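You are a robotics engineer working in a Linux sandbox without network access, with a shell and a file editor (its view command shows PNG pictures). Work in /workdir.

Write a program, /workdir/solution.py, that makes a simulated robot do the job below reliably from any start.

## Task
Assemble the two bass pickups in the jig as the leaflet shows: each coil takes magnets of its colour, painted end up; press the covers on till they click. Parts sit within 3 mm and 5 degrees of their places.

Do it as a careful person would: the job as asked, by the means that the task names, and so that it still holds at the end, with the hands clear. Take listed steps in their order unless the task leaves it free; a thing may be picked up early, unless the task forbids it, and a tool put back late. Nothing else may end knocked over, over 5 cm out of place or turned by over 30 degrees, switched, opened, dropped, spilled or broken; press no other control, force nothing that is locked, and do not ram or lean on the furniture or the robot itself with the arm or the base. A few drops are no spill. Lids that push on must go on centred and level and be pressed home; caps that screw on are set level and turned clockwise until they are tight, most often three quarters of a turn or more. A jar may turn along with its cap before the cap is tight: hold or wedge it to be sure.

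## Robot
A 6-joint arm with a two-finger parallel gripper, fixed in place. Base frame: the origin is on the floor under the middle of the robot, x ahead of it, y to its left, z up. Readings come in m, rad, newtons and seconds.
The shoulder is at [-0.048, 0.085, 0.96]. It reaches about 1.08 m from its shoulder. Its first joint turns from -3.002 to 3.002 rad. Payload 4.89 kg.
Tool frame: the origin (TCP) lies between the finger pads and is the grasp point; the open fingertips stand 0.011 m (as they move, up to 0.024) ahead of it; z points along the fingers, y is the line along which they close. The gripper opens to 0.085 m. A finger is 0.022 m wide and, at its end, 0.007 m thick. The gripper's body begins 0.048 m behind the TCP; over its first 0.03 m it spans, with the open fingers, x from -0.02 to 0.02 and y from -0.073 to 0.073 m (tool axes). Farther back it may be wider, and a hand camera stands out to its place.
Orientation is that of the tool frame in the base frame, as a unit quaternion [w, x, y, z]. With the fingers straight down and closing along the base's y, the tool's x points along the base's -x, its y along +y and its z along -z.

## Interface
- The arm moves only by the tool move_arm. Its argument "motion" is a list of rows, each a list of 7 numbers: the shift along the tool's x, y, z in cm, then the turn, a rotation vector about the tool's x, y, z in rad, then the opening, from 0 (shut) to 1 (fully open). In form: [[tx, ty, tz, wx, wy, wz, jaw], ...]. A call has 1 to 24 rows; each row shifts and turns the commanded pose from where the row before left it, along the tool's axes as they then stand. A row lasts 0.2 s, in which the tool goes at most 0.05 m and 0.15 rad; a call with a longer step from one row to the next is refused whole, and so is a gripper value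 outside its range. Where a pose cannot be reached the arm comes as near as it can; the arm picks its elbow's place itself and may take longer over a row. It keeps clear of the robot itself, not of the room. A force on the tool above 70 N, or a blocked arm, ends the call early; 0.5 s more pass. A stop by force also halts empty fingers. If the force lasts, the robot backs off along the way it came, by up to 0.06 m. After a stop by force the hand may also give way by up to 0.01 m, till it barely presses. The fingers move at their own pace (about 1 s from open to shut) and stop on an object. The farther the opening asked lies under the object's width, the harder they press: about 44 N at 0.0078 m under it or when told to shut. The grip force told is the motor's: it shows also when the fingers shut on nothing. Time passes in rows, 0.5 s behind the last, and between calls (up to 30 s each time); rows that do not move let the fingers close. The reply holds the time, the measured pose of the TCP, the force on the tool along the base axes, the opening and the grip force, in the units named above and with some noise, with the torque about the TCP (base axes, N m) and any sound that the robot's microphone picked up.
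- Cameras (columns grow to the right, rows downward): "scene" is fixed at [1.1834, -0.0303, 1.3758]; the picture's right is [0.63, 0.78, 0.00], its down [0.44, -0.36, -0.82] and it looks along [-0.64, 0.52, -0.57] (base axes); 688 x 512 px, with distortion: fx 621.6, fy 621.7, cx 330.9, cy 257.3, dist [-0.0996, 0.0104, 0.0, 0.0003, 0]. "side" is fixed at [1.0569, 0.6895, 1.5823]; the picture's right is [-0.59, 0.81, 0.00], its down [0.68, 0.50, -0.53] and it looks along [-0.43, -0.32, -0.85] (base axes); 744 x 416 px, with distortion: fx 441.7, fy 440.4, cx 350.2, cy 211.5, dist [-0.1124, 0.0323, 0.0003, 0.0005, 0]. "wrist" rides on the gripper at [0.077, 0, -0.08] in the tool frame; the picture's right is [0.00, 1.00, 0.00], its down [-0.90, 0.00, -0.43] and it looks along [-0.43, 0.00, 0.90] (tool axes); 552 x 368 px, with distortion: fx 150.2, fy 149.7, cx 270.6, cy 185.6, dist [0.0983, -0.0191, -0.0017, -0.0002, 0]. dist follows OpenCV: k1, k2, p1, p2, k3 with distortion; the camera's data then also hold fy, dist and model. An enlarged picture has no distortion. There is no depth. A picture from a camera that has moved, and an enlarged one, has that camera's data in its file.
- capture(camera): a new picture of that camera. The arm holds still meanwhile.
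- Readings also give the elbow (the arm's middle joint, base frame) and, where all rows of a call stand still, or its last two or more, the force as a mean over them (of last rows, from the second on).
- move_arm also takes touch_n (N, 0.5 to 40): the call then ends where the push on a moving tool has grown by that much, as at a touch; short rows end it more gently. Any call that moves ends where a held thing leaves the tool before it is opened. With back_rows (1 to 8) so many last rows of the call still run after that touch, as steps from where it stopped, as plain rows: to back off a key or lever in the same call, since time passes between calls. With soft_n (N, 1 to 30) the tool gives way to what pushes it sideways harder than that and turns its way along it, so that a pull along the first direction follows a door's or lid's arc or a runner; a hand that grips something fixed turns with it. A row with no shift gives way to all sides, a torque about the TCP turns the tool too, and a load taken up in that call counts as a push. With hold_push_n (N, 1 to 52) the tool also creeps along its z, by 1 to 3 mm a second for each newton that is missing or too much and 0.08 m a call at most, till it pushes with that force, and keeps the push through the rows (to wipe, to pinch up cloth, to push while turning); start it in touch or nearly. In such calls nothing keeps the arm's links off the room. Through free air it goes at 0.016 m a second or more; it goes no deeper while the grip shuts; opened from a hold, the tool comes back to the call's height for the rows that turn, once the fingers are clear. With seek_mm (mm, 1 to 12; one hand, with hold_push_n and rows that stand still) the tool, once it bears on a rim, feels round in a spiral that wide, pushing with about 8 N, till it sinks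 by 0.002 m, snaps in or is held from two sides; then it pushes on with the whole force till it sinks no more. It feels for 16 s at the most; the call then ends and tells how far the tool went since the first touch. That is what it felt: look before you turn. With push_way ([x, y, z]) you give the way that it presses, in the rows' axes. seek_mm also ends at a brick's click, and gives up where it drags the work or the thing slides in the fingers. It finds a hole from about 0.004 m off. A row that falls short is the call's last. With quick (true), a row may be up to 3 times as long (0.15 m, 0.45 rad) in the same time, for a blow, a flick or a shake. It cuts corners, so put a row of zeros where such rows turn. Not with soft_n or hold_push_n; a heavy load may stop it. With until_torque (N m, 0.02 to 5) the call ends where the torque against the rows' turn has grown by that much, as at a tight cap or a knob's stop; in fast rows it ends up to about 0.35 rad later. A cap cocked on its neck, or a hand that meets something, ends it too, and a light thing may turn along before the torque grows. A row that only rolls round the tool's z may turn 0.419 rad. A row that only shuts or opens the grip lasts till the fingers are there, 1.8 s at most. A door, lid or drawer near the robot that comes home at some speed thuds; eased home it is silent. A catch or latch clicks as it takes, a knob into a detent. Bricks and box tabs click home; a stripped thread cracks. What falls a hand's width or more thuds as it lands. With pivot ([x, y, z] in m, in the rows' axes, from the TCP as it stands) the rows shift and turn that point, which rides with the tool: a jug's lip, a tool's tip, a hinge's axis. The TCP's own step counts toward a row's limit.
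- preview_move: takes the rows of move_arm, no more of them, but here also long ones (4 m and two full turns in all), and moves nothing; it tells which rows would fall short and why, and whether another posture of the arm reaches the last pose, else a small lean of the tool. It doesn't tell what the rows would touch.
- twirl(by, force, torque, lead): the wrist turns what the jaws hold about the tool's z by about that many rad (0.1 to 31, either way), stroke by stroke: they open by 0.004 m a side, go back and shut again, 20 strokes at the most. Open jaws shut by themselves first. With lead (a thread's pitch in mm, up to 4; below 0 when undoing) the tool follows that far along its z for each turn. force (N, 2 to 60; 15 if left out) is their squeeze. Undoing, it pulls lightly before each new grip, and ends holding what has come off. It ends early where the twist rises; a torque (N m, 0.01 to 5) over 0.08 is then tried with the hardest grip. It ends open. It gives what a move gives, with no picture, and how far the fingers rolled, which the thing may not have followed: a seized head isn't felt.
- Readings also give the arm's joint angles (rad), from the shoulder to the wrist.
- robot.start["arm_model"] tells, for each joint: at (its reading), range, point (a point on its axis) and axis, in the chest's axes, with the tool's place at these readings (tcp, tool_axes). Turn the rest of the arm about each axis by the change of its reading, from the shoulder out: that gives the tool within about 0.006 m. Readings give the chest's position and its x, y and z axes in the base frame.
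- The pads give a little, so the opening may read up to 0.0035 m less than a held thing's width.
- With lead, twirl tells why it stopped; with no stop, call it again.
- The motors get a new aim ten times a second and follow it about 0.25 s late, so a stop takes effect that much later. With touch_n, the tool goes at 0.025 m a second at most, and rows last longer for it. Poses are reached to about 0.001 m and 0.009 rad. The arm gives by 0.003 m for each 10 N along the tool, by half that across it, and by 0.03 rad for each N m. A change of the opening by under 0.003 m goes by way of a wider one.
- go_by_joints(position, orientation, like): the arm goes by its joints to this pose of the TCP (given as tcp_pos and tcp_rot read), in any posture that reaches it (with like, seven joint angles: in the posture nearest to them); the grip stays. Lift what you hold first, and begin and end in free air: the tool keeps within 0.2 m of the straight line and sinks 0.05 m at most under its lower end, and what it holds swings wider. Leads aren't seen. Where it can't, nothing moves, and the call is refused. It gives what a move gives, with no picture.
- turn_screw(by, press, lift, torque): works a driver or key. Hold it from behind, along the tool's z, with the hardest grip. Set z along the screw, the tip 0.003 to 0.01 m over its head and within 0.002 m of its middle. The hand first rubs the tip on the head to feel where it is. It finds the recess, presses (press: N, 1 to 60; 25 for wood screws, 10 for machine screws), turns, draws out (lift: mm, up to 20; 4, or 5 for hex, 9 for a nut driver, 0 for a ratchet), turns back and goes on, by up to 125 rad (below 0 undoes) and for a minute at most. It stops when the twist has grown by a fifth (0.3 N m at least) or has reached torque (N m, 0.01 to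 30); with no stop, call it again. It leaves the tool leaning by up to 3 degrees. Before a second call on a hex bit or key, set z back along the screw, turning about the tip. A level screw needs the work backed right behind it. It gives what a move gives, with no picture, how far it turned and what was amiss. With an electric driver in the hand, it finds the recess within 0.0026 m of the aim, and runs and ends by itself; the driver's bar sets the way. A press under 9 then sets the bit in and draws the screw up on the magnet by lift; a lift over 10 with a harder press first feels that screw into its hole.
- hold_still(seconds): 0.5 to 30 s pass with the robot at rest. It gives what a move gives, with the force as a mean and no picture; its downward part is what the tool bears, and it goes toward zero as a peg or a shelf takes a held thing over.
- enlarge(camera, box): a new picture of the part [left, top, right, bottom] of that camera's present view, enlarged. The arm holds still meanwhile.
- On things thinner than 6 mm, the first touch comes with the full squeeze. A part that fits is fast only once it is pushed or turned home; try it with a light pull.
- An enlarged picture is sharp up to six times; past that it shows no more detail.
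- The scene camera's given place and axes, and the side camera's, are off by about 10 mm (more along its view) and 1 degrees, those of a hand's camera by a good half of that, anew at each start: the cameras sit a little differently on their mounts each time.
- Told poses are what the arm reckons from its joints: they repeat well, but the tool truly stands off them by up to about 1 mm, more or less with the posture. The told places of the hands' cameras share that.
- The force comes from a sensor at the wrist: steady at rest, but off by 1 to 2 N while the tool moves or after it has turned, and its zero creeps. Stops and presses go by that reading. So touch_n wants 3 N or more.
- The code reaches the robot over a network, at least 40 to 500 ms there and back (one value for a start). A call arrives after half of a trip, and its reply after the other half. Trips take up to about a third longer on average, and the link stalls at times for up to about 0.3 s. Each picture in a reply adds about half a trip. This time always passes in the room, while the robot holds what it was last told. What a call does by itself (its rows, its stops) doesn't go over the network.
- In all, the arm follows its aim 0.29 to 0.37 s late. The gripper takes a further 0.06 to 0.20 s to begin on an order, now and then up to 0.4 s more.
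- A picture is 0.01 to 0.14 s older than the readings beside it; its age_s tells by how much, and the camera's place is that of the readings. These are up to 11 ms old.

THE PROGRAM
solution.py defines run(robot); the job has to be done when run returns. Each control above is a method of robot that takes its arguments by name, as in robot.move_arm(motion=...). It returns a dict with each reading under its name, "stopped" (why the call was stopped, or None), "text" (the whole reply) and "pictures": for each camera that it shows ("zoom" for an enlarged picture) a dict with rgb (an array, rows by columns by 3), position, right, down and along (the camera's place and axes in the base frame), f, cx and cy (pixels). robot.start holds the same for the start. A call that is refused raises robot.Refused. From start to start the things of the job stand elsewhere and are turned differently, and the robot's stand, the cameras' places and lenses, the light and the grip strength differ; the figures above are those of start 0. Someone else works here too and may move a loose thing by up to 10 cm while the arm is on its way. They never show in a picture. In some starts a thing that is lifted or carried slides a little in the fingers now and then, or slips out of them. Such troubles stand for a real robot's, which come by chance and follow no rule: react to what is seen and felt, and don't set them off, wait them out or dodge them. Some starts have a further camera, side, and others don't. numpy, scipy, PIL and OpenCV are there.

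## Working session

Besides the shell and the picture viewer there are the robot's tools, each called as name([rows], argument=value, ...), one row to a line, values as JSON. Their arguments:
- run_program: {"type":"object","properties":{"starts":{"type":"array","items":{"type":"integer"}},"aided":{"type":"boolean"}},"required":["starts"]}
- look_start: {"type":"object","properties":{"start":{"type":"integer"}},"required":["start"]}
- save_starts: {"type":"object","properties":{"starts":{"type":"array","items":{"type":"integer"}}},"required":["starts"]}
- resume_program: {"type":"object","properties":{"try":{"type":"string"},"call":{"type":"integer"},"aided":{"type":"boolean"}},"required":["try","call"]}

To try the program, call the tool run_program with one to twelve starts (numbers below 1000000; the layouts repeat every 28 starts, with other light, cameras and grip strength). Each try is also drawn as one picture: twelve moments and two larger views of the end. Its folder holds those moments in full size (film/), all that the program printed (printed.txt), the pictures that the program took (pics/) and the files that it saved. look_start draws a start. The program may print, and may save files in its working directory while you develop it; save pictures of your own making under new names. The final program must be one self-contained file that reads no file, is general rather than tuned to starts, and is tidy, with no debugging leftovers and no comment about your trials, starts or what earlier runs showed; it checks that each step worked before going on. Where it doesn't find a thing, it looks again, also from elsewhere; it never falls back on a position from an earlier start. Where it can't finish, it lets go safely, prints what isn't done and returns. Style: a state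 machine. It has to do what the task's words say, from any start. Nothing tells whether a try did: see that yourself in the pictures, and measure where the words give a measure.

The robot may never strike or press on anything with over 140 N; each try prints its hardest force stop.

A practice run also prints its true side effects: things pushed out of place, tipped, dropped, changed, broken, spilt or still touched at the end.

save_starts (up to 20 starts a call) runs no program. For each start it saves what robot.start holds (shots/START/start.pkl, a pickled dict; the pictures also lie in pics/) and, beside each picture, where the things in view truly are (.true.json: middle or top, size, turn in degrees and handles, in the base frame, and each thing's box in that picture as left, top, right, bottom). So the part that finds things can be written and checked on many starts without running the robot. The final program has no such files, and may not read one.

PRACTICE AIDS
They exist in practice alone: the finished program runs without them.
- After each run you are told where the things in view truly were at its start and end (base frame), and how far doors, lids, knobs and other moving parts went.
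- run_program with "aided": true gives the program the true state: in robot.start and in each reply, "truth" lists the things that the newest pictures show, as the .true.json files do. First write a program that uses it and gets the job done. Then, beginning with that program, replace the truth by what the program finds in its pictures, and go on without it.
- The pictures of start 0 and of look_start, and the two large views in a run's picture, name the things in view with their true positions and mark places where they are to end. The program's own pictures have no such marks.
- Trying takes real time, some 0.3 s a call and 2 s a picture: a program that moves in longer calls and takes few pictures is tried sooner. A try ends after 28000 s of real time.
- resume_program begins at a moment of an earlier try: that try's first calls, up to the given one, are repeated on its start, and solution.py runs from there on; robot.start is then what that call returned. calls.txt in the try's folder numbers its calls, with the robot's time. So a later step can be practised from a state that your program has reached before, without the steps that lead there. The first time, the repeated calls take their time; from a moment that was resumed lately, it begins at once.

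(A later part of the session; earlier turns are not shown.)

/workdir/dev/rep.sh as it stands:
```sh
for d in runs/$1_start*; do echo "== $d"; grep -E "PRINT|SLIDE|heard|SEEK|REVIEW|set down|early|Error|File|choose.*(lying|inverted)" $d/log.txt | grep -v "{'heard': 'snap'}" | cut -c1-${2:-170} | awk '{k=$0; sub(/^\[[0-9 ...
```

```bash
cd /workdir && sh dev/rep.sh 022 130 60 | grep -v "on purpose"
```

```text
== runs/022_start14
[46] PRINT DROP blue coil [-52.  40.  30.]
[51] PRINT TRUE blue pickup coil [480. 574. 752.] tilt 103
[81] PRINT survey: no loose blue coil is in sight
[150] PRINT Not fitted: blue coil, red coil, blue magnet, blue magnet, blue magnet, blue magnet, red magnet, red magnet, red magne
== runs/022_start15
[46] PRINT DROP blue coil [-42.  16.  30.]
[51] PRINT TRUE blue pickup coil [625. 420. 764.] tilt 23
[94] PRINT DROP red coil [-79.  22.  30.]
[99] PRINT TRUE red pickup coil [582. 405. 758.] tilt 11
[251] PRINT DROP red magnet [-30. -38.  32.]
[256] PRINT TRUE red pole magnet [621. 418. 757.] tilt 90
[313] choose red magnet [620.5  417.68 756.69] cost 93.20 yaw 1.60 lean [-36.75   0.01] lying False 20.50
[320]  touched early -1.00
[326] set down red magnet lying [545.16 389.6  739.59] 0.67 yaw -3.14 lean [52.23 -0.  ]
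[368] PRINT DROP cream cover [ 37. -43.  30.]
[373] PRINT TRUE cream pickup cover [700. 311. 748.] tilt 180
[385] choose cream cover [700.09 310.79 748.69] cost 63.60 yaw -0.03 lean [-0.49  1.55] inverted True 37.30
[396] set down cream cover inverted [695.16 269.6  755.39] 0.15 yaw -2.62 lean [ 0.13 -0.  ]
[401] PRINT TRUE cream pickup cover [695. 270. 748.] tilt 180
[411] choose cream cover [694.98 269.78 748.46] cost 69.05 yaw 0.53 lean [-0.03 -0.04] inverted True 37.30
[422] set down cream cover inverted [695.16 269.6  755.39] 0.47 yaw -2.62 lean [0.31 0.  ]
[427] PRINT TRUE cream pickup cover [695. 269. 748.] tilt 180
[437] choose cream cover [695.22 269.44 748.65] cost 75.05 yaw 0.52 lean [-0.11  0.31] inverted True 37.30
[448] set down cream cover inverted [695.16 269.6  755.39] 1.07 yaw -2.62 lean [0.08 0.  ]
[463] choose cream cover [695.39 269.75 748.17] cost 81.05 yaw 0.53 lean [-0.28  0.94] inverted True 37.30
[474] set down cream cover inverted [695.16 269.6  755.39] 0.49 yaw -2.62 lean [-0.25 -0.  ]
[489] choose cream cover [695.4  269.74 748.77] cost 87.05 yaw 0.52 lean [0.1  0.82] inverted True 37.30
[500] set down cream cover inverted [695.16 269.6  755.39] 0.66 yaw -2.62 lean [ 0.14 -0.  ]
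[515] choose cream cover [695.08 270.   747.78] cost 93.04 yaw 0.53 lean [-0.19 -0.17] inverted True 37.30
[526] set down cream cover inverted [695.16 269.6  755.39] 0.58 yaw -2.62 lean [-0.2  0. ]
[541] choose cream cover [695.17 269.75 748.46] cost 99.05 yaw 0.52 lean [-0.17  0.12] inverted True 37.30
[552] set down cream cover inverted [695.16 269.6  755.39] 0.52 yaw -2.62 lean [-0.16 -0.  ]
[567] choose cream cover [695.32 270.09 748.3 ] cost 105.05 yaw 0.52 lean [-0.23  0.89] inverted True 37.30
[578] set down cream cover inverted [695.16 269.6  755.39] 0.36 yaw -2.62 lean [-0.08  0.  ]
[593] choose cream cover [695.65 270.02 748.26] cost 111.05 yaw 0.52 lean [-0.09  0.08] inverted True 37.30
[604] set down cream cover inverted [695.16 269.6  755.39] 1.01 yaw -2.62 lean [-0.01 -0.  ]
[619] choose cream cover [695.17 269.81 747.96] cost 117.04 yaw 0.53 lean [-0.26 -0.49] inverted True 37.30
[630] set down cream cover inverted [695.16 269.6  755.39] 1.11 yaw -2.62 lean [-0.2 -0. ]
[645] choose cream cover [695.27 269.24 748.09] cost 123.04 yaw 0.53 lean [-0.05  0.25] inverted True 37.30
[656] set down cream cover inverted [695.16 269.6  755.39] 0.57 yaw -2.62 lean [-0.02  0.  ]
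[671] choose cream cover [695.31 269.86 748.09] cost 129.04 yaw 0.53 lean [-0.41 -0.62] inverted True 37.30
[682] set down cream cover inverted [695.16 269.6  755.39] 1.04 yaw -2.62 lean [0.13 0.  ]
[697] choose cream cover [695.01 270.12 747.65] cost 135.05 yaw 0.52 lean [-0.61  0.33] inverted True 37.30
[708] set down cream cover inverted [695.16 269.6  755.39] 0.75 yaw -2.62 lean [0.03 0.  ]
[723] choose cream cover [695.37 269.84 748.37] cost 141.05 yaw 0.52 lean [-0.09  0.01] inverted True 37.30
[734] set down cream cover inverted [695.16 269.6  755.39] 0.72 yaw -2.62 lean [-0.21 -0.  ]
[750] PRINT Not fitted: cream cover, black cover
== runs/022_start17
[46] PRINT DROP blue coil [-94.  44.  30.]
[114] PRINT DROP red coil [-27. -10.  30.]
[141] set down red coil upright [414.85 564.04 740.22] 0.11 yaw 2.09 lean [-0.1  0. ]
[259] PRINT DROP blue magnet [ 37. -18.  30.]
[264] PRINT TRUE blue pole magnet [590. 504. 757.] tilt 90
[276] choose blue magnet [589.57 503.16 757.12] cost 210.26 yaw 2.17 lean [-3.77  0.01] lying True 15.50
[282]  touched early 0.19
[287] set down blue magnet lying [649.35 384.04 744.97] 0.33 yaw 3.14 lean [0.03 0.  ]
[291] PRINT TRUE blue pole magnet [640. 386. 745.] tilt 90
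[301] choose blue magnet [639.61 384.01 743.86] cost 1.74 yaw -0.18 lean [-34.66   0.09] lying False 20.50
[308]  touched early -0.54
[314] set down blue magnet lying [639.85 384.04 740.22] -0.38 yaw 3.14 lean [52.1 -0. ]
[449] PRINT DROP cream cover [  8. -60.  30.]
[454] PRINT TRUE cream pickup cover [555. 393. 748.] tilt 180
[466] choose cream cover [554.83 392.01 748.82] cost 1.44 yaw 3.00 lean [52.39 -0.94] inverted False 37.30
[471] PRINT examine: the cream cover is not where it was
[487] choose cream cover [554.94 392.16 749.12] cost 61.44 yaw 3.01 lean [52.43 -0.76] inverted False 37.30
[492] PRINT examine: the cream cover is not where it was
[508] choose cream cover [554.82 392.02 749.28] cost 81.44 yaw 3.01 lean [-0.4  -0.79] inverted True 37.30
[518] set down cream cover inverted [549.85 369.04 756.02] 0.53 yaw 3.14 lean [-0.15 -0.  ]
[532] choose cream cover [549.49 369.86 749.01] cost 23.04 yaw -0.00 lean [53.55  1.15] inverted False 37.30
[537] PRINT examine: the cream cover is not where it was
[553] choose cream cover [549.75 369.53 749.58] cost 83.04 yaw 0.00 lean [53.3  1.2] inverted False 37.30
[558] PRINT examine: the cream cover is not where it was
[574] choose cream cover [549.59 369.65 748.98] cost 105.57 yaw -0.00 lean [0.6  0.85] inverted True 37.30
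[585] set down cream cover inverted [549.85 369.04 756.02] 0.83 yaw 3.14 lean [-0.09  0.  ]
[589] PRINT TRUE cream pickup cover [550. 370. 748.] tilt 180
[599] choose cream cover [549.38 369.12 749.72] cost 22.55 yaw -0.00 lean [53.47  1.24] inverted False 37.30
[604] PRINT examine: the cream cover is not where it was
[638] choose cream cover [549.33 368.88 749.2 ] cost 81.28 yaw 0.00 lean [53.15  0.65] inverted False 37.30
[643] PRINT examine: the cream cover is not where it was
[677] choose cream cover [549.46 368.6  749.07] cost 128.30 yaw -0.00 lean [0.39 2.11] inverted True 37.30
[688] set down cream cover inverted [549.85 369.04 756.02] 0.84 yaw 3.14 lean [0.02 0.  ]
[720] choose cream cover [549.91 368.85 748.38] cost 20.79 yaw -0.00 lean [52.7   1.33] inverted False 37.30
[725] PRINT examine: the cream cover is not where it was
[759] PRINT survey: no loose cream cover is in sight
[760] PRINT Not fitted: cream cover, black cover
```

```bash
cd /workdir && wc -l src/*.py && cat src/10_geometry.py src/20_fit.py
```

```text
  197 src/10_geometry.py
  288 src/20_fit.py
  317 src/30_find.py
  184 src/40_arm.py
  209 src/50_plan.py
  394 src/60_job.py
 1589 total
"""Assembles two bass pickups in their jig: coils, then pole magnets, then covers.

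Lengths are in mm and angles in rad. A pose is a 4 x 4 matrix in the base frame.
"""
from dataclasses import dataclass, replace
from functools import lru_cache
from itertools import islice

import cv2
import numpy as np
from scipy import ndimage
from scipy.optimize import least_squares
from scipy.spatial.transform import Rotation

# ---------------------------------------------------------------- poses

UP = np.array([0.0, 0.0, 1.0])
FINGERS_DOWN = np.diag([-1.0, 1.0, -1.0, 1.0])


def shift(x=0.0, y=0.0, z=0.0):
    pose = np.eye(4)
    pose[:3, 3] = x, y, z
    return pose


def turn(x=0.0, y=0.0, z=0.0):
    pose = np.eye(4)
    pose[:3, :3] = cv2.Rodrigues(np.array([x, y, z], float))[0]
    return pose


def motion(six):
    return shift(*six[:3]) @ turn(*six[3:])


def inverse(pose):
    return np.linalg.inv(pose)


def hinged(point, rotation):
    return shift(*point) @ rotation @ inverse(shift(*point))


def difference(a, b):
    """Shift and rotation vector that lead from pose a to pose b, in the axes of a."""
    step = inverse(a) @ b
    return np.r_[step[:3, 3], Rotation.from_matrix(step[:3, :3]).as_rotvec()]


def placed(pose, points):
    return np.asarray(points, float) @ pose[:3, :3].T + pose[:3, 3]


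def wrapped(angle, period=2 * np.pi):
    return (angle + period / 2) % period - period / 2


def heading(pose):
    """Turn about the vertical, read from the y axis, which stays level when the tool leans."""
    return np.arctan2(-pose[0, 1], pose[1, 1])


def tilt(pose):
    return np.arccos(np.clip(pose[2, 2], -1, 1))


def level_pose(position, yaw=0.0):
    return shift(*position) @ turn(z=yaw)


def tool_pose(position, yaw, lean=0.0):
    """Fingers down; a positive lean raises the hand camera's side."""
    return level_pose(position, yaw) @ FINGERS_DOWN @ turn(y=lean)


# ---------------------------------------------------------------- shapes

def ring(radius, z, x=0.0, count=36):
    t = np.arange(count) * 2 * np.pi / count
    return np.c_[x + radius * np.cos(t), radius * np.sin(t), np.full(count, z)]


def slab(length, width, corner, bottom, top, y=0.0):
    """Corner points of a block with rounded upright edges."""
    points = []
    for quarter, (sx, sy) in enumerate(((1, 1), (-1, 1), (-1, -1), (1, -1))):
        for t in (np.linspace(0, 1, 5) + quarter) * np.pi / 2:
            points += [(sx * (length / 2 - corner) + corner * np.cos(t),
                        sy * (width / 2 - corner) + corner * np.sin(t) + y, z) for z in (bottom, top)]
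    return np.array(points)


def box(xs, ys, zs):
    return np.array([(x, y, z) for x in xs for y in ys for z in zs], float)


def around(points, margin):
    return np.vstack([points + offset for offset in ring(margin, 0, count=8)])


@dataclass
class Contour:
    """A convex body or a hole whose outline shows in a picture, maybe behind a body or through an opening."""
    points: np.ndarray
    tone: str
    hole: bool = False
    behind: np.ndarray = None
    through: np.ndarray = None


COLOURS = ("blue", "red")
COVER_OF = {"blue": "cream", "red": "black"}
SEAT_Y = {"blue": 36.0, "red": -36.0}
SEAT_SIZE = (120.0, 20.1)
SEAT_HEIGHT = 20.0
PLATE_SIZE = (150.0, 130.0)
PLATE_HEIGHT = 13.0
PIN_HEIGHT = 8.5
HOLES_X = (-28.5, -9.5, 9.5, 28.5)
MAGNET_RADIUS = 4.75
HEIGHT = {"coil": 15.5, "magnet": 19.0, "cover": 15.8}
LENGTH = {"coil": 114.0, "magnet": 9.5, "cover": 93.9}
WIDTH = {"coil": 27.0, "magnet": 9.5, "cover": 26.3}
TOP_WIDTH = {"coil": 21.0, "cover": 26.3}
COVER_WALL = 2.0
ATTITUDES = ("upright", "lying", "inverted")

# The jig's origin lies between the tops of its seats, a part's in the middle of its underside.
JIG = [Contour(slab(*SEAT_SIZE, 0.5, -7.0, -0.4, SEAT_Y[colour]), colour) for colour in COLOURS]
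MAGNET_CAP = np.vstack([ring(4.75, 14.95), ring(4.75, 18.4), ring(4.15, 19)])
MAGNET_BODY = np.vstack([ring(4.15, 0), ring(4.75, 0.6), ring(4.75, 14.95)])


@lru_cache(None)
def contours(kind, colour):
    if kind == "magnet":
        return [Contour(MAGNET_CAP, colour, behind=MAGNET_BODY), Contour(MAGNET_BODY, "any", behind=MAGNET_CAP)]
    top = HEIGHT[kind]
    if kind == "coil":
        base, winding = slab(114, 27.05, 6, 0, 2), slab(90, 19, 8, 2, top - 2)
        flange = slab(88, 21.05, 4, top - 1.95, top)
        return ([Contour(flange, colour, behind=np.vstack([base, winding])),
                 Contour(base, "black", behind=np.vstack([flange, winding]))]
                + [Contour(ring(4.87, top, x), "shade", hole=True) for x in HOLES_X])
    inside, mouth = "shade" if colour == "cream" else "any", slab(90, 22.4, 2, 0, 0)
    return ([Contour(slab(93.9, 26.35, 3.9, 0, top), colour)]
            + [Contour(ring(5.13, top, x), inside, hole=True) for x in HOLES_X]
            + [Contour(ring(5.0, top - 1, x), "any", hole=True, through=mouth) for x in HOLES_X])


def bulk(kind):
    """Points whose hull holds the whole part."""
    if kind == "magnet":
        return np.vstack([MAGNET_CAP, MAGNET_BODY])
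    return slab(LENGTH[kind], WIDTH[kind], 4, 0, HEIGHT[kind])


def resting(kind, rotation):
    """The pose of a part, turned like this, that rests on the origin."""
    middle = placed(rotation, (0, 0, HEIGHT[kind] / 2))
    return shift(-middle[0], -middle[1], -placed(rotation, bulk(kind))[:, 2].min()) @ rotation


def rest_pose(kind, attitude):
    angle = ATTITUDES.index(attitude) * np.pi / 2
    return resting(kind, turn(x=angle) if attitude == "lying" and kind != "magnet" else turn(y=angle))


FULL_OPENING = 85.0
FINGER_WIDTH = 22.0


def tip_depth(opening):
    """How far the fingertips stand ahead of the TCP."""
    return float(np.interp(opening, (0, 10, 25, 42, 60, 85), (24.3, 24.3, 23.9, 22.3, 19.0, 11.0)))


# Blocks in the tool frame, as x, y and z ranges: palm, body, connector, camera and its bracket.
BODY_BOXES = [((-20, 20), (-40, 40), (-80, -48)), ((-38, 38), (-40, 40), (-190, -80)),
              ((-56, -32), (-18, 18), (-120, -74)), ((62, 90), (-16, 16), (-100, -68)),
              ((30, 101), (-16, 16), (-125, -87))]


def finger_boxes(opening):
    """The fingers and their links as blocks in the tool frame."""
    tip, half = tip_depth(opening), opening / 2
    blocks = []
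    for side in (-1, 1):
        blocks += [((-11, 11), (side * half, side * (half + 7)), (tip - 38, tip)),
                   ((-8, 8), (side * half, side * (half + 14)), (tip - 45, tip - 7)),
                   ((-14, 14), (side * half, side * (half + 29)), (tip - 58, tip - 38)),
                   ((-20, 20), (side * 8, side * (half / 2 + 46)), (tip - 80, tip - 56)),
                   ((-20, 20), (side * 8, side * (half / 2 + 58)), (tip - 105, tip - 76))]
    return blocks


# ---------------------------------------------------------------- pictures

TABLE_HUE = np.array([0.22, 0.11], np.float32)


def hue(rgb):
    """Blue against red and blue against green, as logarithms."""
    return np.log((rgb[..., 2:] + 6) / (rgb[..., :2] + 6))


def white_balance(picture):
    """Channel gains that give the blue-grey table, the commonest bluish thing, its usual hue."""
    rgb = cv2.GaussianBlur(np.asarray(picture["rgb"], np.float32), (0, 0), 1.5).reshape(-1, 3)
    hues = hue(rgb[(rgb[:, 2] > 50) & (rgb[:, 2] < 190)])
    hues = hues[(hues[:, 0] > 0.04) & (hues[:, 0] < 0.6) & (hues[:, 1] > 0)]
    if len(hues) < 2000:
        return np.ones(3, np.float32)
    return np.r_[np.exp(np.median(hues, 0) - TABLE_HUE), 1].astype(np.float32)


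class View:
    """A picture without distortion or colour cast, and the pose of the camera that took it."""

    def __init__(self, picture, gains, tool=None, mount=None, opening=FULL_OPENING):
        self.f = picture["f"]
        self.centre = np.array([picture["cx"], picture["cy"]]) - 0.5
        rgb = np.asarray(picture["rgb"])
        if picture.get("dist") is not None:
            lens = np.array([[self.f, 0, self.centre[0]], [0, self.f, self.centre[1]], [0, 0, 1]])
            rgb = cv2.undistort(rgb, lens, np.asarray(picture["dist"], float))
        self.rgb = rgb.astype(np.float32) * gains
        self.tool, self.opening = tool, opening
        self.hidden = np.zeros(rgb.shape[:2], np.uint8)
        self.camera = camera_pose(picture)
        if tool is not None:
            self.remount(mount)

    def remount(self, mount):
        self.camera = self.tool @ mount
        self.hidden[:] = 0
        for block in finger_boxes(self.opening):
            self.hide(placed(self.tool, box(*block)))

    def hide(self, points):
        cv2.fillConvexPoly(self.hidden, self.hull(points), 1)

    def hull(self, points):
        return cv2.convexHull(np.clip(self.project(points), -9000, 9000).round().astype(np.int32))

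    def project(self, points):
        return project(self.camera, self.f, self.centre, points)

    def on_plane(self, pixels, z):
        """Where the rays through these pixels meet the level plane at height z."""
        flat = (np.atleast_2d(pixels) - self.centre) / self.f
        rays = np.c_[flat, np.ones(len(flat))] @ self.camera[:3, :3].T
        return self.camera[:3, 3] + rays * ((z - self.camera[2, 3]) / np.minimum(rays[:, 2:], -1e-3))

    def scale(self, point):
        """Pixels for each mm at this point."""
        return self.f / max((point - self.camera[:3, 3]) @ self.camera[:3, 2], 1.0)

    def shows(self, pixels, hidden=None):
        rows, columns = self.hidden.shape
        u, v = pixels[..., 0].round().astype(int), pixels[..., 1].round().astype(int)
        inside = (u >= 1) & (u < columns - 1) & (v >= 1) & (v < rows - 1)
        hidden = self.hidden if hidden is None else hidden
        return inside & (hidden[np.clip(v, 0, rows - 1), np.clip(u, 0, columns - 1)] == 0)


def camera_pose(picture):
    pose = shift(*(np.asarray(picture["position"]) * 1000))
    pose[:3, :3] = Rotation.from_matrix(np.c_[picture["right"], picture["down"], picture["along"]]).as_matrix()
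    return pose


def project(camera, f, centre, points):
    local = (points - camera[:3, 3]) @ camera[:3, :3]
    return centre + f * local[..., :2] / np.maximum(local[..., 2:], 1.0)


def sample(image, pixels):
    pixels = pixels.astype(np.float32)
    return cv2.remap(image, pixels[..., 0], pixels[..., 1], cv2.INTER_LINEAR, borderMode=cv2.BORDER_REPLICATE)


def strength(rgb, tone):
    """How much each pixel has of a tone, in a measure that hardly depends on the light."""
    r, g, b = rgb[..., 0], rgb[..., 1], rgb[..., 2]
    if tone == "red":
        return (r - g - np.abs(g - b)) / (r + g + 30)
    if tone == "blue":
        return (b - r) / (b + r + 20)
    if tone == "cream":
        return np.maximum((g - b - np.abs(r - g)) / (g + b + 20) * 2, -0.3) + g / 1200
    if tone == "black":
        return -np.log(rgb.max(-1) + 10) / 2 - np.clip((b - r) / (b + r + 20), 0, 0.15)
    return -np.sqrt(rgb.max(-1)) / 10


# ---------------------------------------------------------------- fitting shapes to edges

@dataclass
class Marks:
    """Outline points of a shape, and the pixels and directions of the edges found for them."""
    view: View
    points: np.ndarray
    pixels: np.ndarray
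    normals: np.ndarray
    looked_for: int

    def misses(self, pose, camera=None):
        camera = self.view.camera if camera is None else camera
        drawn = project(camera, self.view.f, self.view.centre, placed(pose, self.points))
        return ((drawn - self.pixels) * self.normals).sum(1)


def outline(view, pose, contour):
    """Evenly spread points on the contour's outline, with their outward directions in the picture."""
    pixels = view.project(placed(pose, contour.points))
    first = cv2.convexHull(pixels.astype(np.float32), returnPoints=False)[:, 0]
    second = np.roll(first, -1)
    sides = pixels[second] - pixels[first]
    lengths = np.linalg.norm(sides, axis=1) + 1e-9
    run = np.r_[0, np.cumsum(lengths)]
    stations = np.linspace(0, run[-1], int(np.clip(run[-1] / 4, 16, 250)), endpoint=False)
    k = np.searchsorted(run, stations, "right") - 1
    share = ((stations - run[k]) / lengths[k])[:, None]
    points = contour.points[first[k]] * (1 - share) + contour.points[second[k]] * share
    return points, np.c_[sides[k, 1], -sides[k, 0]] / lengths[k, None]


def in_sight(view, pose, contour, pixels, normals):
    """Which of these pixels on the contour's outline are not hidden."""
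    hidden = view.hidden
    level = contour.points[:, 2].mean()
    eye = placed(inverse(pose), view.camera[:3, 3]) - level * UP
    if contour.behind is not None and (eye[2] * (contour.behind[:, 2].mean() - level) > 0 or contour.tone == "black"):
        hidden = cv2.fillConvexPoly(hidden.copy(), view.hull(placed(pose, contour.behind)), 1)
    if contour.through is not None:
        hidden = hidden | cv2.fillConvexPoly(np.ones_like(hidden), view.hull(placed(pose, contour.through)), 0)
        eye = -eye
    faces_camera = not contour.hole or eye[2] > 0.4 * np.linalg.norm(eye)
    return view.shows(pixels - 2 * normals, hidden) & view.shows(pixels + 3 * normals, hidden) & faces_camera


def find_edges(view, pose, contour, reach):
    """Searches across the contour's outline, up to reach pixels either way, for its edge."""
    points, normals = outline(view, pose, contour)
    pixels = view.project(placed(pose, points))
    seen = in_sight(view, pose, contour, pixels, normals)
    steps = np.arange(-round(2 * reach) - 6, round(2 * reach) + 7) / 2
    colours = sample(view.rgb, pixels[:, None] + normals[:, None] * steps[:, None])
    if contour.tone in ("any", "black"):
        colours = ndimage.gaussian_filter1d(colours, 0.7, axis=0, mode="wrap")
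    if contour.tone == "any":
        slope = np.linalg.norm(ndimage.gaussian_filter1d(np.log(colours + 10), 2, axis=1, order=1), axis=2) / 2
    else:
        slope = -ndimage.gaussian_filter1d(strength(colours, contour.tone), 1.5, axis=1, order=1)
    near = np.exp(-0.5 * (steps / (1.5 * reach)) ** 2)
    rows = np.arange(len(points))
    best = (slope * near)[:, 6:-6].argmax(1) + 6
    across = colours[rows[:, None], best[:, None] + np.arange(-4, 5)]
    contrast = across[:, 0] - across[:, -1]
    inside = ((across - across[:, -1:]) * contrast[:, None]).sum(2) / ((contrast ** 2).sum(1)[:, None] + 1e-6)
    offsets = steps[best] + np.clip((inside.sum(1) - 4.5) / 2, -1.5, 1.5)
    found = seen & (slope[rows, best] > 0.014)
    return Marks(view, points[found], (pixels + normals * offsets[:, None])[found], normals[found], int(seen.sum()))


@dataclass
class Fit:
    """A fitted pose; shares tells how much of each visible body's outline, and of the holes', lies on an edge."""
    pose: np.ndarray
    shares: np.ndarray
    marks: list

    @property
    def support(self):
        return (self.shares.mean() + self.shares.min()) / 2 if len(self.shares) else 0.0


def fit(shape, guess, views, slack, reaches=(4, 2, 1, 0.5)):
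    """Moves a shape from its guessed pose until its outlines lie on the edges in the views.

    slack tells how far the guess may be off along and about the shape's own axes.
    """
    slack = np.maximum(np.asarray(slack, float), 1e-5)
    nudges = np.diag([1e-2] * 3 + [1e-4] * 3)
    change = np.zeros(6)
    for reach in reaches:
        pose = guess @ motion(change)
        spans = [max(reach * view.scale(pose[:3, 3]), 2.0) for view in views]
        marks = [[find_edges(view, pose, contour, span) for contour in shape] for view, span in zip(views, spans)]
        merged = [Marks(row[0].view, *(np.vstack([getattr(m, name) for m in row])
                                       for name in ("points", "pixels", "normals")), 0) for row in marks]
        spread = np.concatenate([np.full(len(m.points), max(span / 5, 0.5)) for m, span in zip(merged, spans)])

        def misses(six):
            moved = guess @ motion(six)
            return np.concatenate([m.misses(moved) for m in merged])

        for widen in (4, 2, 1, 1):
            now = misses(change)
            slopes = np.stack([(misses(change + nudge) - now) / nudge.sum() for nudge in nudges], 1)
            weighted = slopes.T / ((widen * spread) ** 2 + now ** 2) / 4
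            change -= np.linalg.solve(weighted @ slopes + np.diag(slack ** -2), weighted @ now + change / slack ** 2)
    pose = guess @ motion(change)
    hits = [[(np.abs(m.misses(pose)) < max(1.4, 0.3 * m.view.scale(pose[:3, 3]))).sum() for m in row] for row in marks]
    wanted = [[m.looked_for for m in row] for row in marks]
    groups = [0 if contour.hole else k + 1 for k, contour in enumerate(shape)]
    hits, wanted = np.bincount(groups, np.sum(hits, 0)), np.bincount(groups, np.sum(wanted, 0))
    return Fit(pose, hits[wanted > 7] / wanted[wanted > 7], merged)


def blobs(mask, least):
    """Outlines of the patches in a mask that have at least so many pixels."""
    found = cv2.findContours(mask.astype(np.uint8), cv2.RETR_EXTERNAL, cv2.CHAIN_APPROX_NONE)[0]
    return [c[:, 0].astype(float) for c in found if cv2.contourArea(c) + len(c) / 2 >= least]


def footprint(view, blob, z):
    """Middle, length, width and direction of a patch, taken to lie at height z."""
    (x, y), (a, b), angle = cv2.minAreaRect(view.on_plane(blob, z)[:, :2].astype(np.float32))
    return np.array([x, y, z]), max(a, b), min(a, b), np.radians(angle + (90 if b > a else 0))


def mask(view, tone):
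    """The pixels of a view that have a tone."""
    rgb = cv2.GaussianBlur(view.rgb, (0, 0), 0.7 if tone in COLOURS else 1.2)
    over_red, over_green = np.moveaxis(hue(rgb) - TABLE_HUE, -1, 0)
    redness, light = over_green - over_red, rgb.max(-1)
    if tone == "red":
        found = (redness > 0.5) & (over_green > -0.15 - 0.3 * redness)
    elif tone == "blue":
        found = (over_red > 0.2) & (over_green > 0.13)
    elif tone == "cream":
        found = (over_green < np.interp(light, (200, 250), (-0.24, -0.11))) & (redness < 0.28) & (light > 60)
    elif tone == "wood":
        found = (over_green < -0.4) & (redness > 0.28) & (light > 50)
    elif tone == "black":
        found = (light < 120) & (over_red < -0.1) & (over_red > -0.45)
    elif tone == "dark":
        found = (light < 120) & (over_red < -0.1)
    else:
        found = (np.abs(over_red) < 0.09) & (np.abs(over_green) < 0.06) & (light > 35)
    return found & (view.hidden == 0)


def find_jig(view):
    """The jig is a red and a blue bar side by side; their distance tells how far away they are."""
    best = None
    blue_bars = blobs(mask(view, "blue"), 80)
    for red in blobs(mask(view, "red"), 80):
        for blue in blue_bars:
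            below = view.camera[2, 3] - 100
            gap = np.linalg.norm(footprint(view, red, below)[0] - footprint(view, blue, below)[0])
            z = view.camera[2, 3] - 100 * (SEAT_Y["blue"] - SEAT_Y["red"]) / max(gap, 1e-3)
            bars = footprint(view, red, z), footprint(view, blue, z)
            across = bars[1][0] - bars[0][0]
            yaw = np.arctan2(-across[0], across[1])
            if 600 < z < 950 and all(100 < length < 145 and 12 < width < 40 and abs(wrapped(way - yaw, np.pi)) < 0.15
                                     for _, length, width, way in bars):
                guess = level_pose((bars[0][0] + bars[1][0]) / 2, yaw)
                found = fit(JIG, guess, [view], (20, 20, 20, 0.03, 0.03, 0.1), (6, 4, 2, 1, 0.5))
                if found.support > (0.62 if best is None else best.support):
                    best = found
    return best


def calibrate(mount, sightings):
    """The hand camera's true mount and the jig's pose, from fits of the jig in several views.

    The last unknown is how far, in pixels, the bright plate eats into the edges.
    """
    first = level_pose(sightings[0].pose[:3, 3], heading(sightings[0].pose))
    marks = [sighting.marks[0] for sighting in sightings]
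    slack = np.array([8, 8, 8, 0.02, 0.02, 0.02, 50, 50, 50, 0.0001, 0.0001, 0.1, 1])

    def misses(x):
        true_mount, jig = mount @ motion(x[:6]), first @ motion(x[6:12])
        return np.concatenate([m.misses(jig, m.view.tool @ true_mount) - x[12] for m in marks] + [x / slack])

    rough = least_squares(misses, np.zeros(len(slack)), x_scale=slack)
    fine = least_squares(misses, rough.x, x_scale=slack, loss="soft_l1", f_scale=0.7)
    return mount @ motion(fine.x[:6]), first @ motion(fine.x[6:12]), np.median(np.abs(fine.fun))
```

```bash
cd /workdir && cat src/30_find.py
```

```text
# ---------------------------------------------------------------- finding the loose parts

SURE = 0.85


@dataclass(eq=False)
class Part:
    """A part of the kit; support tells how much of its outline the pictures bear out."""
    kind: str
    colour: str
    pose: np.ndarray
    support: float = 1.0

    @property
    def name(self):
        return f"{self.colour} {self.kind}"

    @property
    def middle(self):
        return placed(self.pose, (0, 0, HEIGHT[self.kind] / 2))

    @property
    def points(self):
        return placed(self.pose, bulk(self.kind))

    @property
    def attitude(self):
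        return ATTITUDES[round(tilt(self.pose) / (np.pi / 2))]

    @property
    def shape(self):
        """The contours to look for; of a standing magnet, whose foot may be in a hole, only the cap."""
        shape = contours(self.kind, self.colour)
        return shape[:1] if self.kind == "magnet" and tilt(self.pose) < 0.1 else shape

    def gaps(self, points):
        """Distance from each of the points to the part."""
        local = placed(inverse(self.pose), np.atleast_2d(points)) - (0, 0, HEIGHT[self.kind] / 2)
        if self.kind == "magnet":
            local = np.c_[np.hypot(local[:, 0], local[:, 1]), np.zeros(len(local)), local[:, 2]]
        beyond = np.abs(local) - np.array([LENGTH[self.kind], WIDTH[self.kind], HEIGHT[self.kind]]) / 2
        return np.linalg.norm(np.maximum(beyond, 0), axis=1) + np.minimum(beyond.max(1), 0)

    def touches(self, other):
        sections = [bulk(self.kind) * (share, 1, 1) for share in np.linspace(0, 1, 6)]
        return other.gaps(placed(self.pose, np.vstack(sections))).min() < 4

    def shows_in(self, view):
        found = fit(self.shape, self.pose, [view], (0.3, 0.3, 0.3, 0, 0, 0), (0.7, 0.5))
        log("  shows", found.support)
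        return found.support > 0.45


def grid(centre, radius, cell, z):
    span = np.arange(-radius, radius + cell / 2, cell)
    x, y = np.meshgrid(centre[0] + span, centre[1] + span)
    return np.stack([x, y, np.full_like(x, z)], -1)


def votes(views, masks, points):
    """For each point: in how many views it falls on the mask, and how many views show it."""
    hits, seen = np.zeros((2,) + points.shape[:-1], np.float32)
    for view, marked in zip(views, masks):
        pixels = view.project(points)
        shown = view.shows(pixels)
        hits += sample(marked.astype(np.float32), pixels) * shown
        seen += shown
    return hits, seen


def find_rectangles(views, tone, size, centre, radius, z):
    """Poses of level rectangles of this tone and size at height z, the likeliest first."""
    cell = 2.0
    points = grid(centre, radius + size[0] / 2, cell, z)
    hits, seen = votes(views, [mask(view, tone) for view in views], points)
    share = hits / np.maximum(seen, 1)
    window = grid((0, 0), cell * (np.hypot(*size) // (2 * cell) + 5), cell, 0)
    yaws = np.arange(36) * np.pi / 36
    scores = []
    for yaw in yaws:
        beyond = (np.abs(placed(turn(z=-yaw), window)[..., :2]) - np.array(size) / 2).max(-1)
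        inner, border = beyond < 0, (beyond > 1) & (beyond < 8)
        scores.append(cv2.filter2D(share, -1, inner / inner.sum() - border / border.sum(),
                                   borderType=cv2.BORDER_CONSTANT))
    best, way = np.max(scores, 0), np.argmax(scores, 0)
    while best.max() > 0.3:
        peak = np.unravel_index(best.argmax(), best.shape)
        yield level_pose(points[peak], yaws[way[peak]])
        cv2.circle(best, (int(peak[1]), int(peak[0])), int(size[0] / 3 / cell), 0, cv2.FILLED)


RACK_SIZE, RACK_HEIGHT = (160.0, 80.0), 9.0


class Terrain:
    """Heights of whatever stands round the jig, apart from the given parts.

    Space is free where some view sees the table through it.
    """
    CELL, RADIUS = 5.0, 420.0

    def __init__(self, views, jig, parts):
        self.jig, self.table = jig, jig[2, 3] - SEAT_HEIGHT
        self.points = grid(jig[:2, 3], self.RADIUS, self.CELL, self.table)
        boards = [(jig @ shift(z=-SEAT_HEIGHT), PLATE_SIZE, PLATE_HEIGHT)]
        boards += [(jig @ shift(0, y, -SEAT_HEIGHT), SEAT_SIZE, SEAT_HEIGHT) for y in SEAT_Y.values()]
        for rack in islice(find_rectangles(views, "wood", RACK_SIZE, jig[:2, 3], 260, self.table + RACK_HEIGHT), 1):
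            boards.append((rack @ shift(z=-RACK_HEIGHT), RACK_SIZE, RACK_HEIGHT))
        known = [part.points for part in parts]
        known += [placed(pose, slab(size[0] + 4, size[1] + 4, 1, 0, height)) for pose, size, height in boards]
        clear = []
        for view in views:
            marked = cv2.morphologyEx(mask(view, "table").astype(np.uint8), cv2.MORPH_OPEN, np.ones((4, 4)))
            for points in known:
                cv2.fillConvexPoly(marked, view.hull(points), 1)
            clear.append(cv2.morphologyEx(marked, cv2.MORPH_CLOSE, np.ones((9, 9))))
        self.height = np.zeros(self.points.shape[:2])
        for level in np.arange(2.0, 140, 8):
            hits, seen = votes(views, clear, self.points + level * UP)
            stands_on_something = self.height > level - 5
            self.height[(hits < 0.5) & (stands_on_something | ((seen > 1) & (level < 70)))] = level + 4
        self.boards = np.max([height * (np.abs(placed(inverse(pose), self.points)[..., :2]) * 2 < size).all(-1)
                              for pose, size, height in boards], 0)
        self.height = np.maximum(self.height, self.boards)
        ground = ndimage.binary_opening(votes(views, clear, self.points)[0] > 0.5, iterations=2)
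        self.bare = ndimage.binary_opening(ground & (self.height == 0), iterations=2)
        self.near_ground = ndimage.distance_transform_edt(~ground) * self.CELL < 23
        self.extend_past_table()

    def extend_past_table(self):
        """Beyond what is seen of the table, takes things to be no higher than just within it."""
        if self.bare.any():
            corners = cv2.convexHull(cv2.findNonZero(self.bare.astype(np.uint8)))
            top = cv2.fillConvexPoly(np.zeros(self.bare.shape, np.uint8), corners, 1)
            beyond = ~ndimage.binary_erosion(top, iterations=5)
            nearest = ndimage.distance_transform_edt(beyond, return_distances=False, return_indices=True)
            self.height = np.minimum(self.height, self.height[tuple(nearest)])

    def cells(self, points):
        """Rows and columns of the map below these points."""
        cells = ((points[..., :2] - self.points[0, 0, :2]) / self.CELL).round().astype(int)
        cells = np.clip(cells, 0, len(self.height) - 1)
        return cells[..., 1], cells[..., 0]

    def under(self, points):
        """The terrain's height over the table below each point."""
        return self.height[self.cells(points)]

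    def on_open_ground(self, point):
        """False for a spot off the table or within something large, such as a drawing on the leaflet."""
        return self.near_ground[self.cells(point)]


@dataclass
class Search:
    """Looks for parts round a centre; known are those already accounted for, doubted the past mistakes."""
    views: list
    terrain: Terrain
    centre: np.ndarray
    radius: float
    known: tuple = ()
    doubted: tuple = ()

    def fitted_to(self, guess):
        """The part moved from a guessed pose on to the edges in the nearest views."""
        views = [view for view in self.views if view.shows(view.project(guess.middle))]
        views = sorted(views, key=lambda view: np.linalg.norm(view.camera[:3, 3] - guess.middle))[:5]
        if len(views) < 2:
            return None
        if guess.kind != "magnet":
            slack, reaches = (5, 5, 5, 0.15, 0.1, 0.1), (6, 4, 2)
        else:
            slack, reaches = (3, 3, 3, *np.array([0.2, 0.1, 0]) * np.sin(tilt(guess.pose))), (3, 1.5)
        rough = fit([contour for contour in guess.shape if not contour.hole], guess.pose, views, slack, reaches)
        found = fit(guess.shape, rough.pose, views, slack, (reaches[-1], 1, 0.5))
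        on_other_side = guess.kind != "magnet" and found.pose[2, 1] < -0.5
        return Part(guess.kind, guess.colour, found.pose @ turn(z=np.pi * on_other_side), found.support)

    def oddness(self, part):
        """What speaks against a part's pose: sunk into things, afloat, aslant by itself, or a past mistake."""
        terrain, points = self.terrain, part.points
        foot, board = points[:, 2].min() - terrain.table, terrain.boards[terrain.cells(around(points, 4))].max()
        odd = 0.5 * np.mean(~terrain.on_open_ground(points)) + 0.04 * max(-foot - 4, 0)
        odd += sum(1.0 if (other.kind == "magnet") == (part.kind == "magnet") else 0.2
                   for other in self.known if other.gaps(part.middle)[0] < -1)
        alone = not any(part.touches(other) for other in self.known)
        odd += 0.04 * max(foot - board - 3, 0) * alone
        odd += (0.6 if alone and not board else 0.15) * max(abs(wrapped(tilt(part.pose), np.pi / 2)) - 0.1, 0)
        return odd + 0.1 * sum((other.name, other.attitude) == (part.name, part.attitude)
                               and other.gaps(part.middle)[0] < 0 for other in self.doubted)

    def best(self, kind, colour, poses):
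        """The best fit from these guessed poses, or None."""
        best = None
        for part in filter(None, (self.fitted_to(Part(kind, colour, pose)) for pose in poses)):
            part.support -= self.oddness(part)
            if part.support > (0.55 if best is None else best.support):
                best = part
            if part.support > SURE:
                break
        return best

    def rectangles(self, tone, size, height):
        tops = find_rectangles(self.views, tone, size, self.centre, self.radius, self.terrain.table + height)
        return islice((top for top in tops if self.terrain.on_open_ground(top[:3, 3])), 5)

    def flat_guesses(self, kind, colour):
        """Poses that a coil or cover may have which lies on the table, its holes up."""
        for top in self.rectangles(colour, (90, TOP_WIDTH[kind]), HEIGHT[kind]):
            yield top @ shift(z=-HEIGHT[kind])

    def tumbled_guesses(self, kind, colour):
        """Poses that a coil or cover may have after a fall: turned over, or lying on something."""
        for height in (HEIGHT[kind], 24, 34, 44, 54):
            for tone in (colour, "dark") if kind == "coil" else (colour,):
                for top in self.rectangles(tone, (88 if tone in COLOURS else LENGTH[kind], 22), height):
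                    if all(np.linalg.norm(other.middle[:2] - top[:2, 3]) > 12 or other.middle[2] < top[2, 3] - 15
                           for other in self.known):
                        for eighths in (0, 4, 2, -2, 1, -1, 3, -3):
                            pose = resting(kind, turn(x=eighths * np.pi / 4))
                            yield top @ shift(z=-min(placed(pose, bulk(kind))[:, 2].max(), height)) @ pose

    def caps(self, colour):
        """Places at which several views agree on a patch of paint as small as a magnet's end."""
        views, table, spots = self.views, self.terrain.table, []
        painted = [placed(self.terrain.jig, JIG[COLOURS.index(colour)].points)]
        painted += [placed(other.pose, other.shape[0].points) for other in self.known if other.colour == colour]
        for view in views:
            paint = mask(view, colour).astype(np.uint8)
            for points in painted:
                cv2.fillConvexPoly(paint, view.hull(around(points, 1.2)), 0)
            patches = [b for b in blobs(paint, 6) if 3.5 < footprint(view, b, table + 15)[1] < 22]
            spots.append(np.array([cv2.minAreaRect(b.astype(np.float32))[0] for b in patches]).reshape(-1, 2))
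        caps = []
        for view, own in zip(views, spots):
            for spot in own:
                ray = np.linspace(view.on_plane(spot, table)[0], view.on_plane(spot, table + 60)[0], 61)
                gaps = [np.linalg.norm(other.project(ray)[:, None] - theirs, axis=2).min(1) / other.scale(ray[15])
                        for other, theirs in zip(views, spots) if len(theirs)]
                agreement = np.maximum(1 - (np.array(gaps) / 3.5) ** 2, 0).sum(0)
                cap = ray[agreement.argmax()]
                if agreement.max() > 1.4 and np.linalg.norm(cap[:2] - self.centre[:2]) < self.radius:
                    caps.append((agreement.max(), cap))
        kept = []
        for _, cap in sorted(caps, key=lambda pair: -pair[0]):
            if all(np.linalg.norm((cap - other) * (1, 1, 0.3)) > 7 for other in kept):
                kept.append(cap)
        return filter(self.terrain.on_open_ground, kept)

    def magnet_guesses(self, cap):
        """Poses that a magnet may have whose painted end is seen here."""
        table, body = self.terrain.table, contours("magnet", "any")[1]
        views = [view for view in self.views if view.shows(view.project(cap))]

        def edges(pose):
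            marks = [find_edges(view, pose, body, 2 * view.scale(cap)) for view in views]
            return sum((np.abs(m.misses(pose)) < 1.2 * m.view.scale(cap)).sum() for m in marks)

        if cap[2] > table + 9:
            yield shift(*cap) @ shift(z=-17)
        raised = shift(*cap[:2], max(cap[2], table + MAGNET_RADIUS))
        for angle, count in ((np.pi / 2, 3), (0.75, 2), (2.4, 2)):
            poses = [raised @ turn(z=yaw) @ turn(y=angle) @ shift(z=-17) for yaw in np.arange(24) * np.pi / 12]
            yield from sorted(poses, key=edges, reverse=True)[:count]
        yield shift(*cap) @ turn(y=np.pi) @ shift(z=-17)

    def magnets(self, colour):
        found = []
        for cap in self.caps(colour):
            magnet = replace(self, known=(*self.known, *found)).best("magnet", colour, self.magnet_guesses(cap))
            if magnet is not None:
                found.append(magnet)
        return found


def find_kit(views, jig, wanted, fitted, doubted):
    """The loose parts of the wanted kinds and colours, and the terrain round them."""
    search = Search(views, Terrain(views, jig, fitted), jig[:3, 3], 400, tuple(fitted), tuple(doubted))
    flat = {(kind, colour): search.best(kind, colour, search.flat_guesses(kind, colour))
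            for kind, colour in wanted if kind != "magnet"}
    search.known += tuple(part for part in flat.values() if part is not None and part.support > SURE - 0.1)
    for sort, part in flat.items():
        if part not in search.known:
            found = filter(None, (part, search.best(*sort, search.tumbled_guesses(*sort))))
            search.known += tuple(sorted(found, key=lambda seen: seen.support)[-1:])
    for colour in (colour for kind, colour in wanted if kind == "magnet"):
        search.known += tuple(search.magnets(colour))
    return list(search.known[len(fitted):]), Terrain(views, jig, search.known)


def find_again(views, part, terrain, others):
    """The part as all these views show it near its last known pose, or None."""
    for view in views:
        for other in others:
            if other.gaps(np.linspace(part.middle, view.camera[:3, 3], 30)).argmin() in range(1, 20):
                view.hide(other.points)
    search = Search(views, terrain, part.middle, 20, tuple(others))
    if part.kind == "magnet":
        found = [search.best(part.kind, part.colour, [part.pose]), *search.magnets(part.colour)]
    else:
        rolled = [part.pose @ hinged((0, 0, HEIGHT[part.kind] / 2), turn(x=k * np.pi / 6)) for k in range(12)]
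        found = [search.best(part.kind, part.colour, (pose @ shift(x) for x in (0, 10, -10, 20, -20) for pose in rolled))]
    log("  again", [(p.attitude, round(p.support, 2)) for p in found if p])
    seen = max(filter(None, found), key=lambda seen: seen.support, default=None)
    if seen is None or np.linalg.norm(seen.middle - part.middle) > 14:
        return None
    return seen if all(seen.shows_in(view) for view in views) else None


def find_in_hand(view, part, expected):
    """Fits a held part, which may have slid or turned between the pads."""
    shape = contours(part.kind, part.colour)
    if part.kind == "magnet":
        return fit(shape, expected, [view], (1, 0.1, 1, 0.003, 0.05, 0), (3, 2, 1, 0.5))
    return fit(shape, expected, [view], (3, 0.5, 3, 0.02, 0.1, 0.02), (5, 3, 2, 1, 0.5))
```

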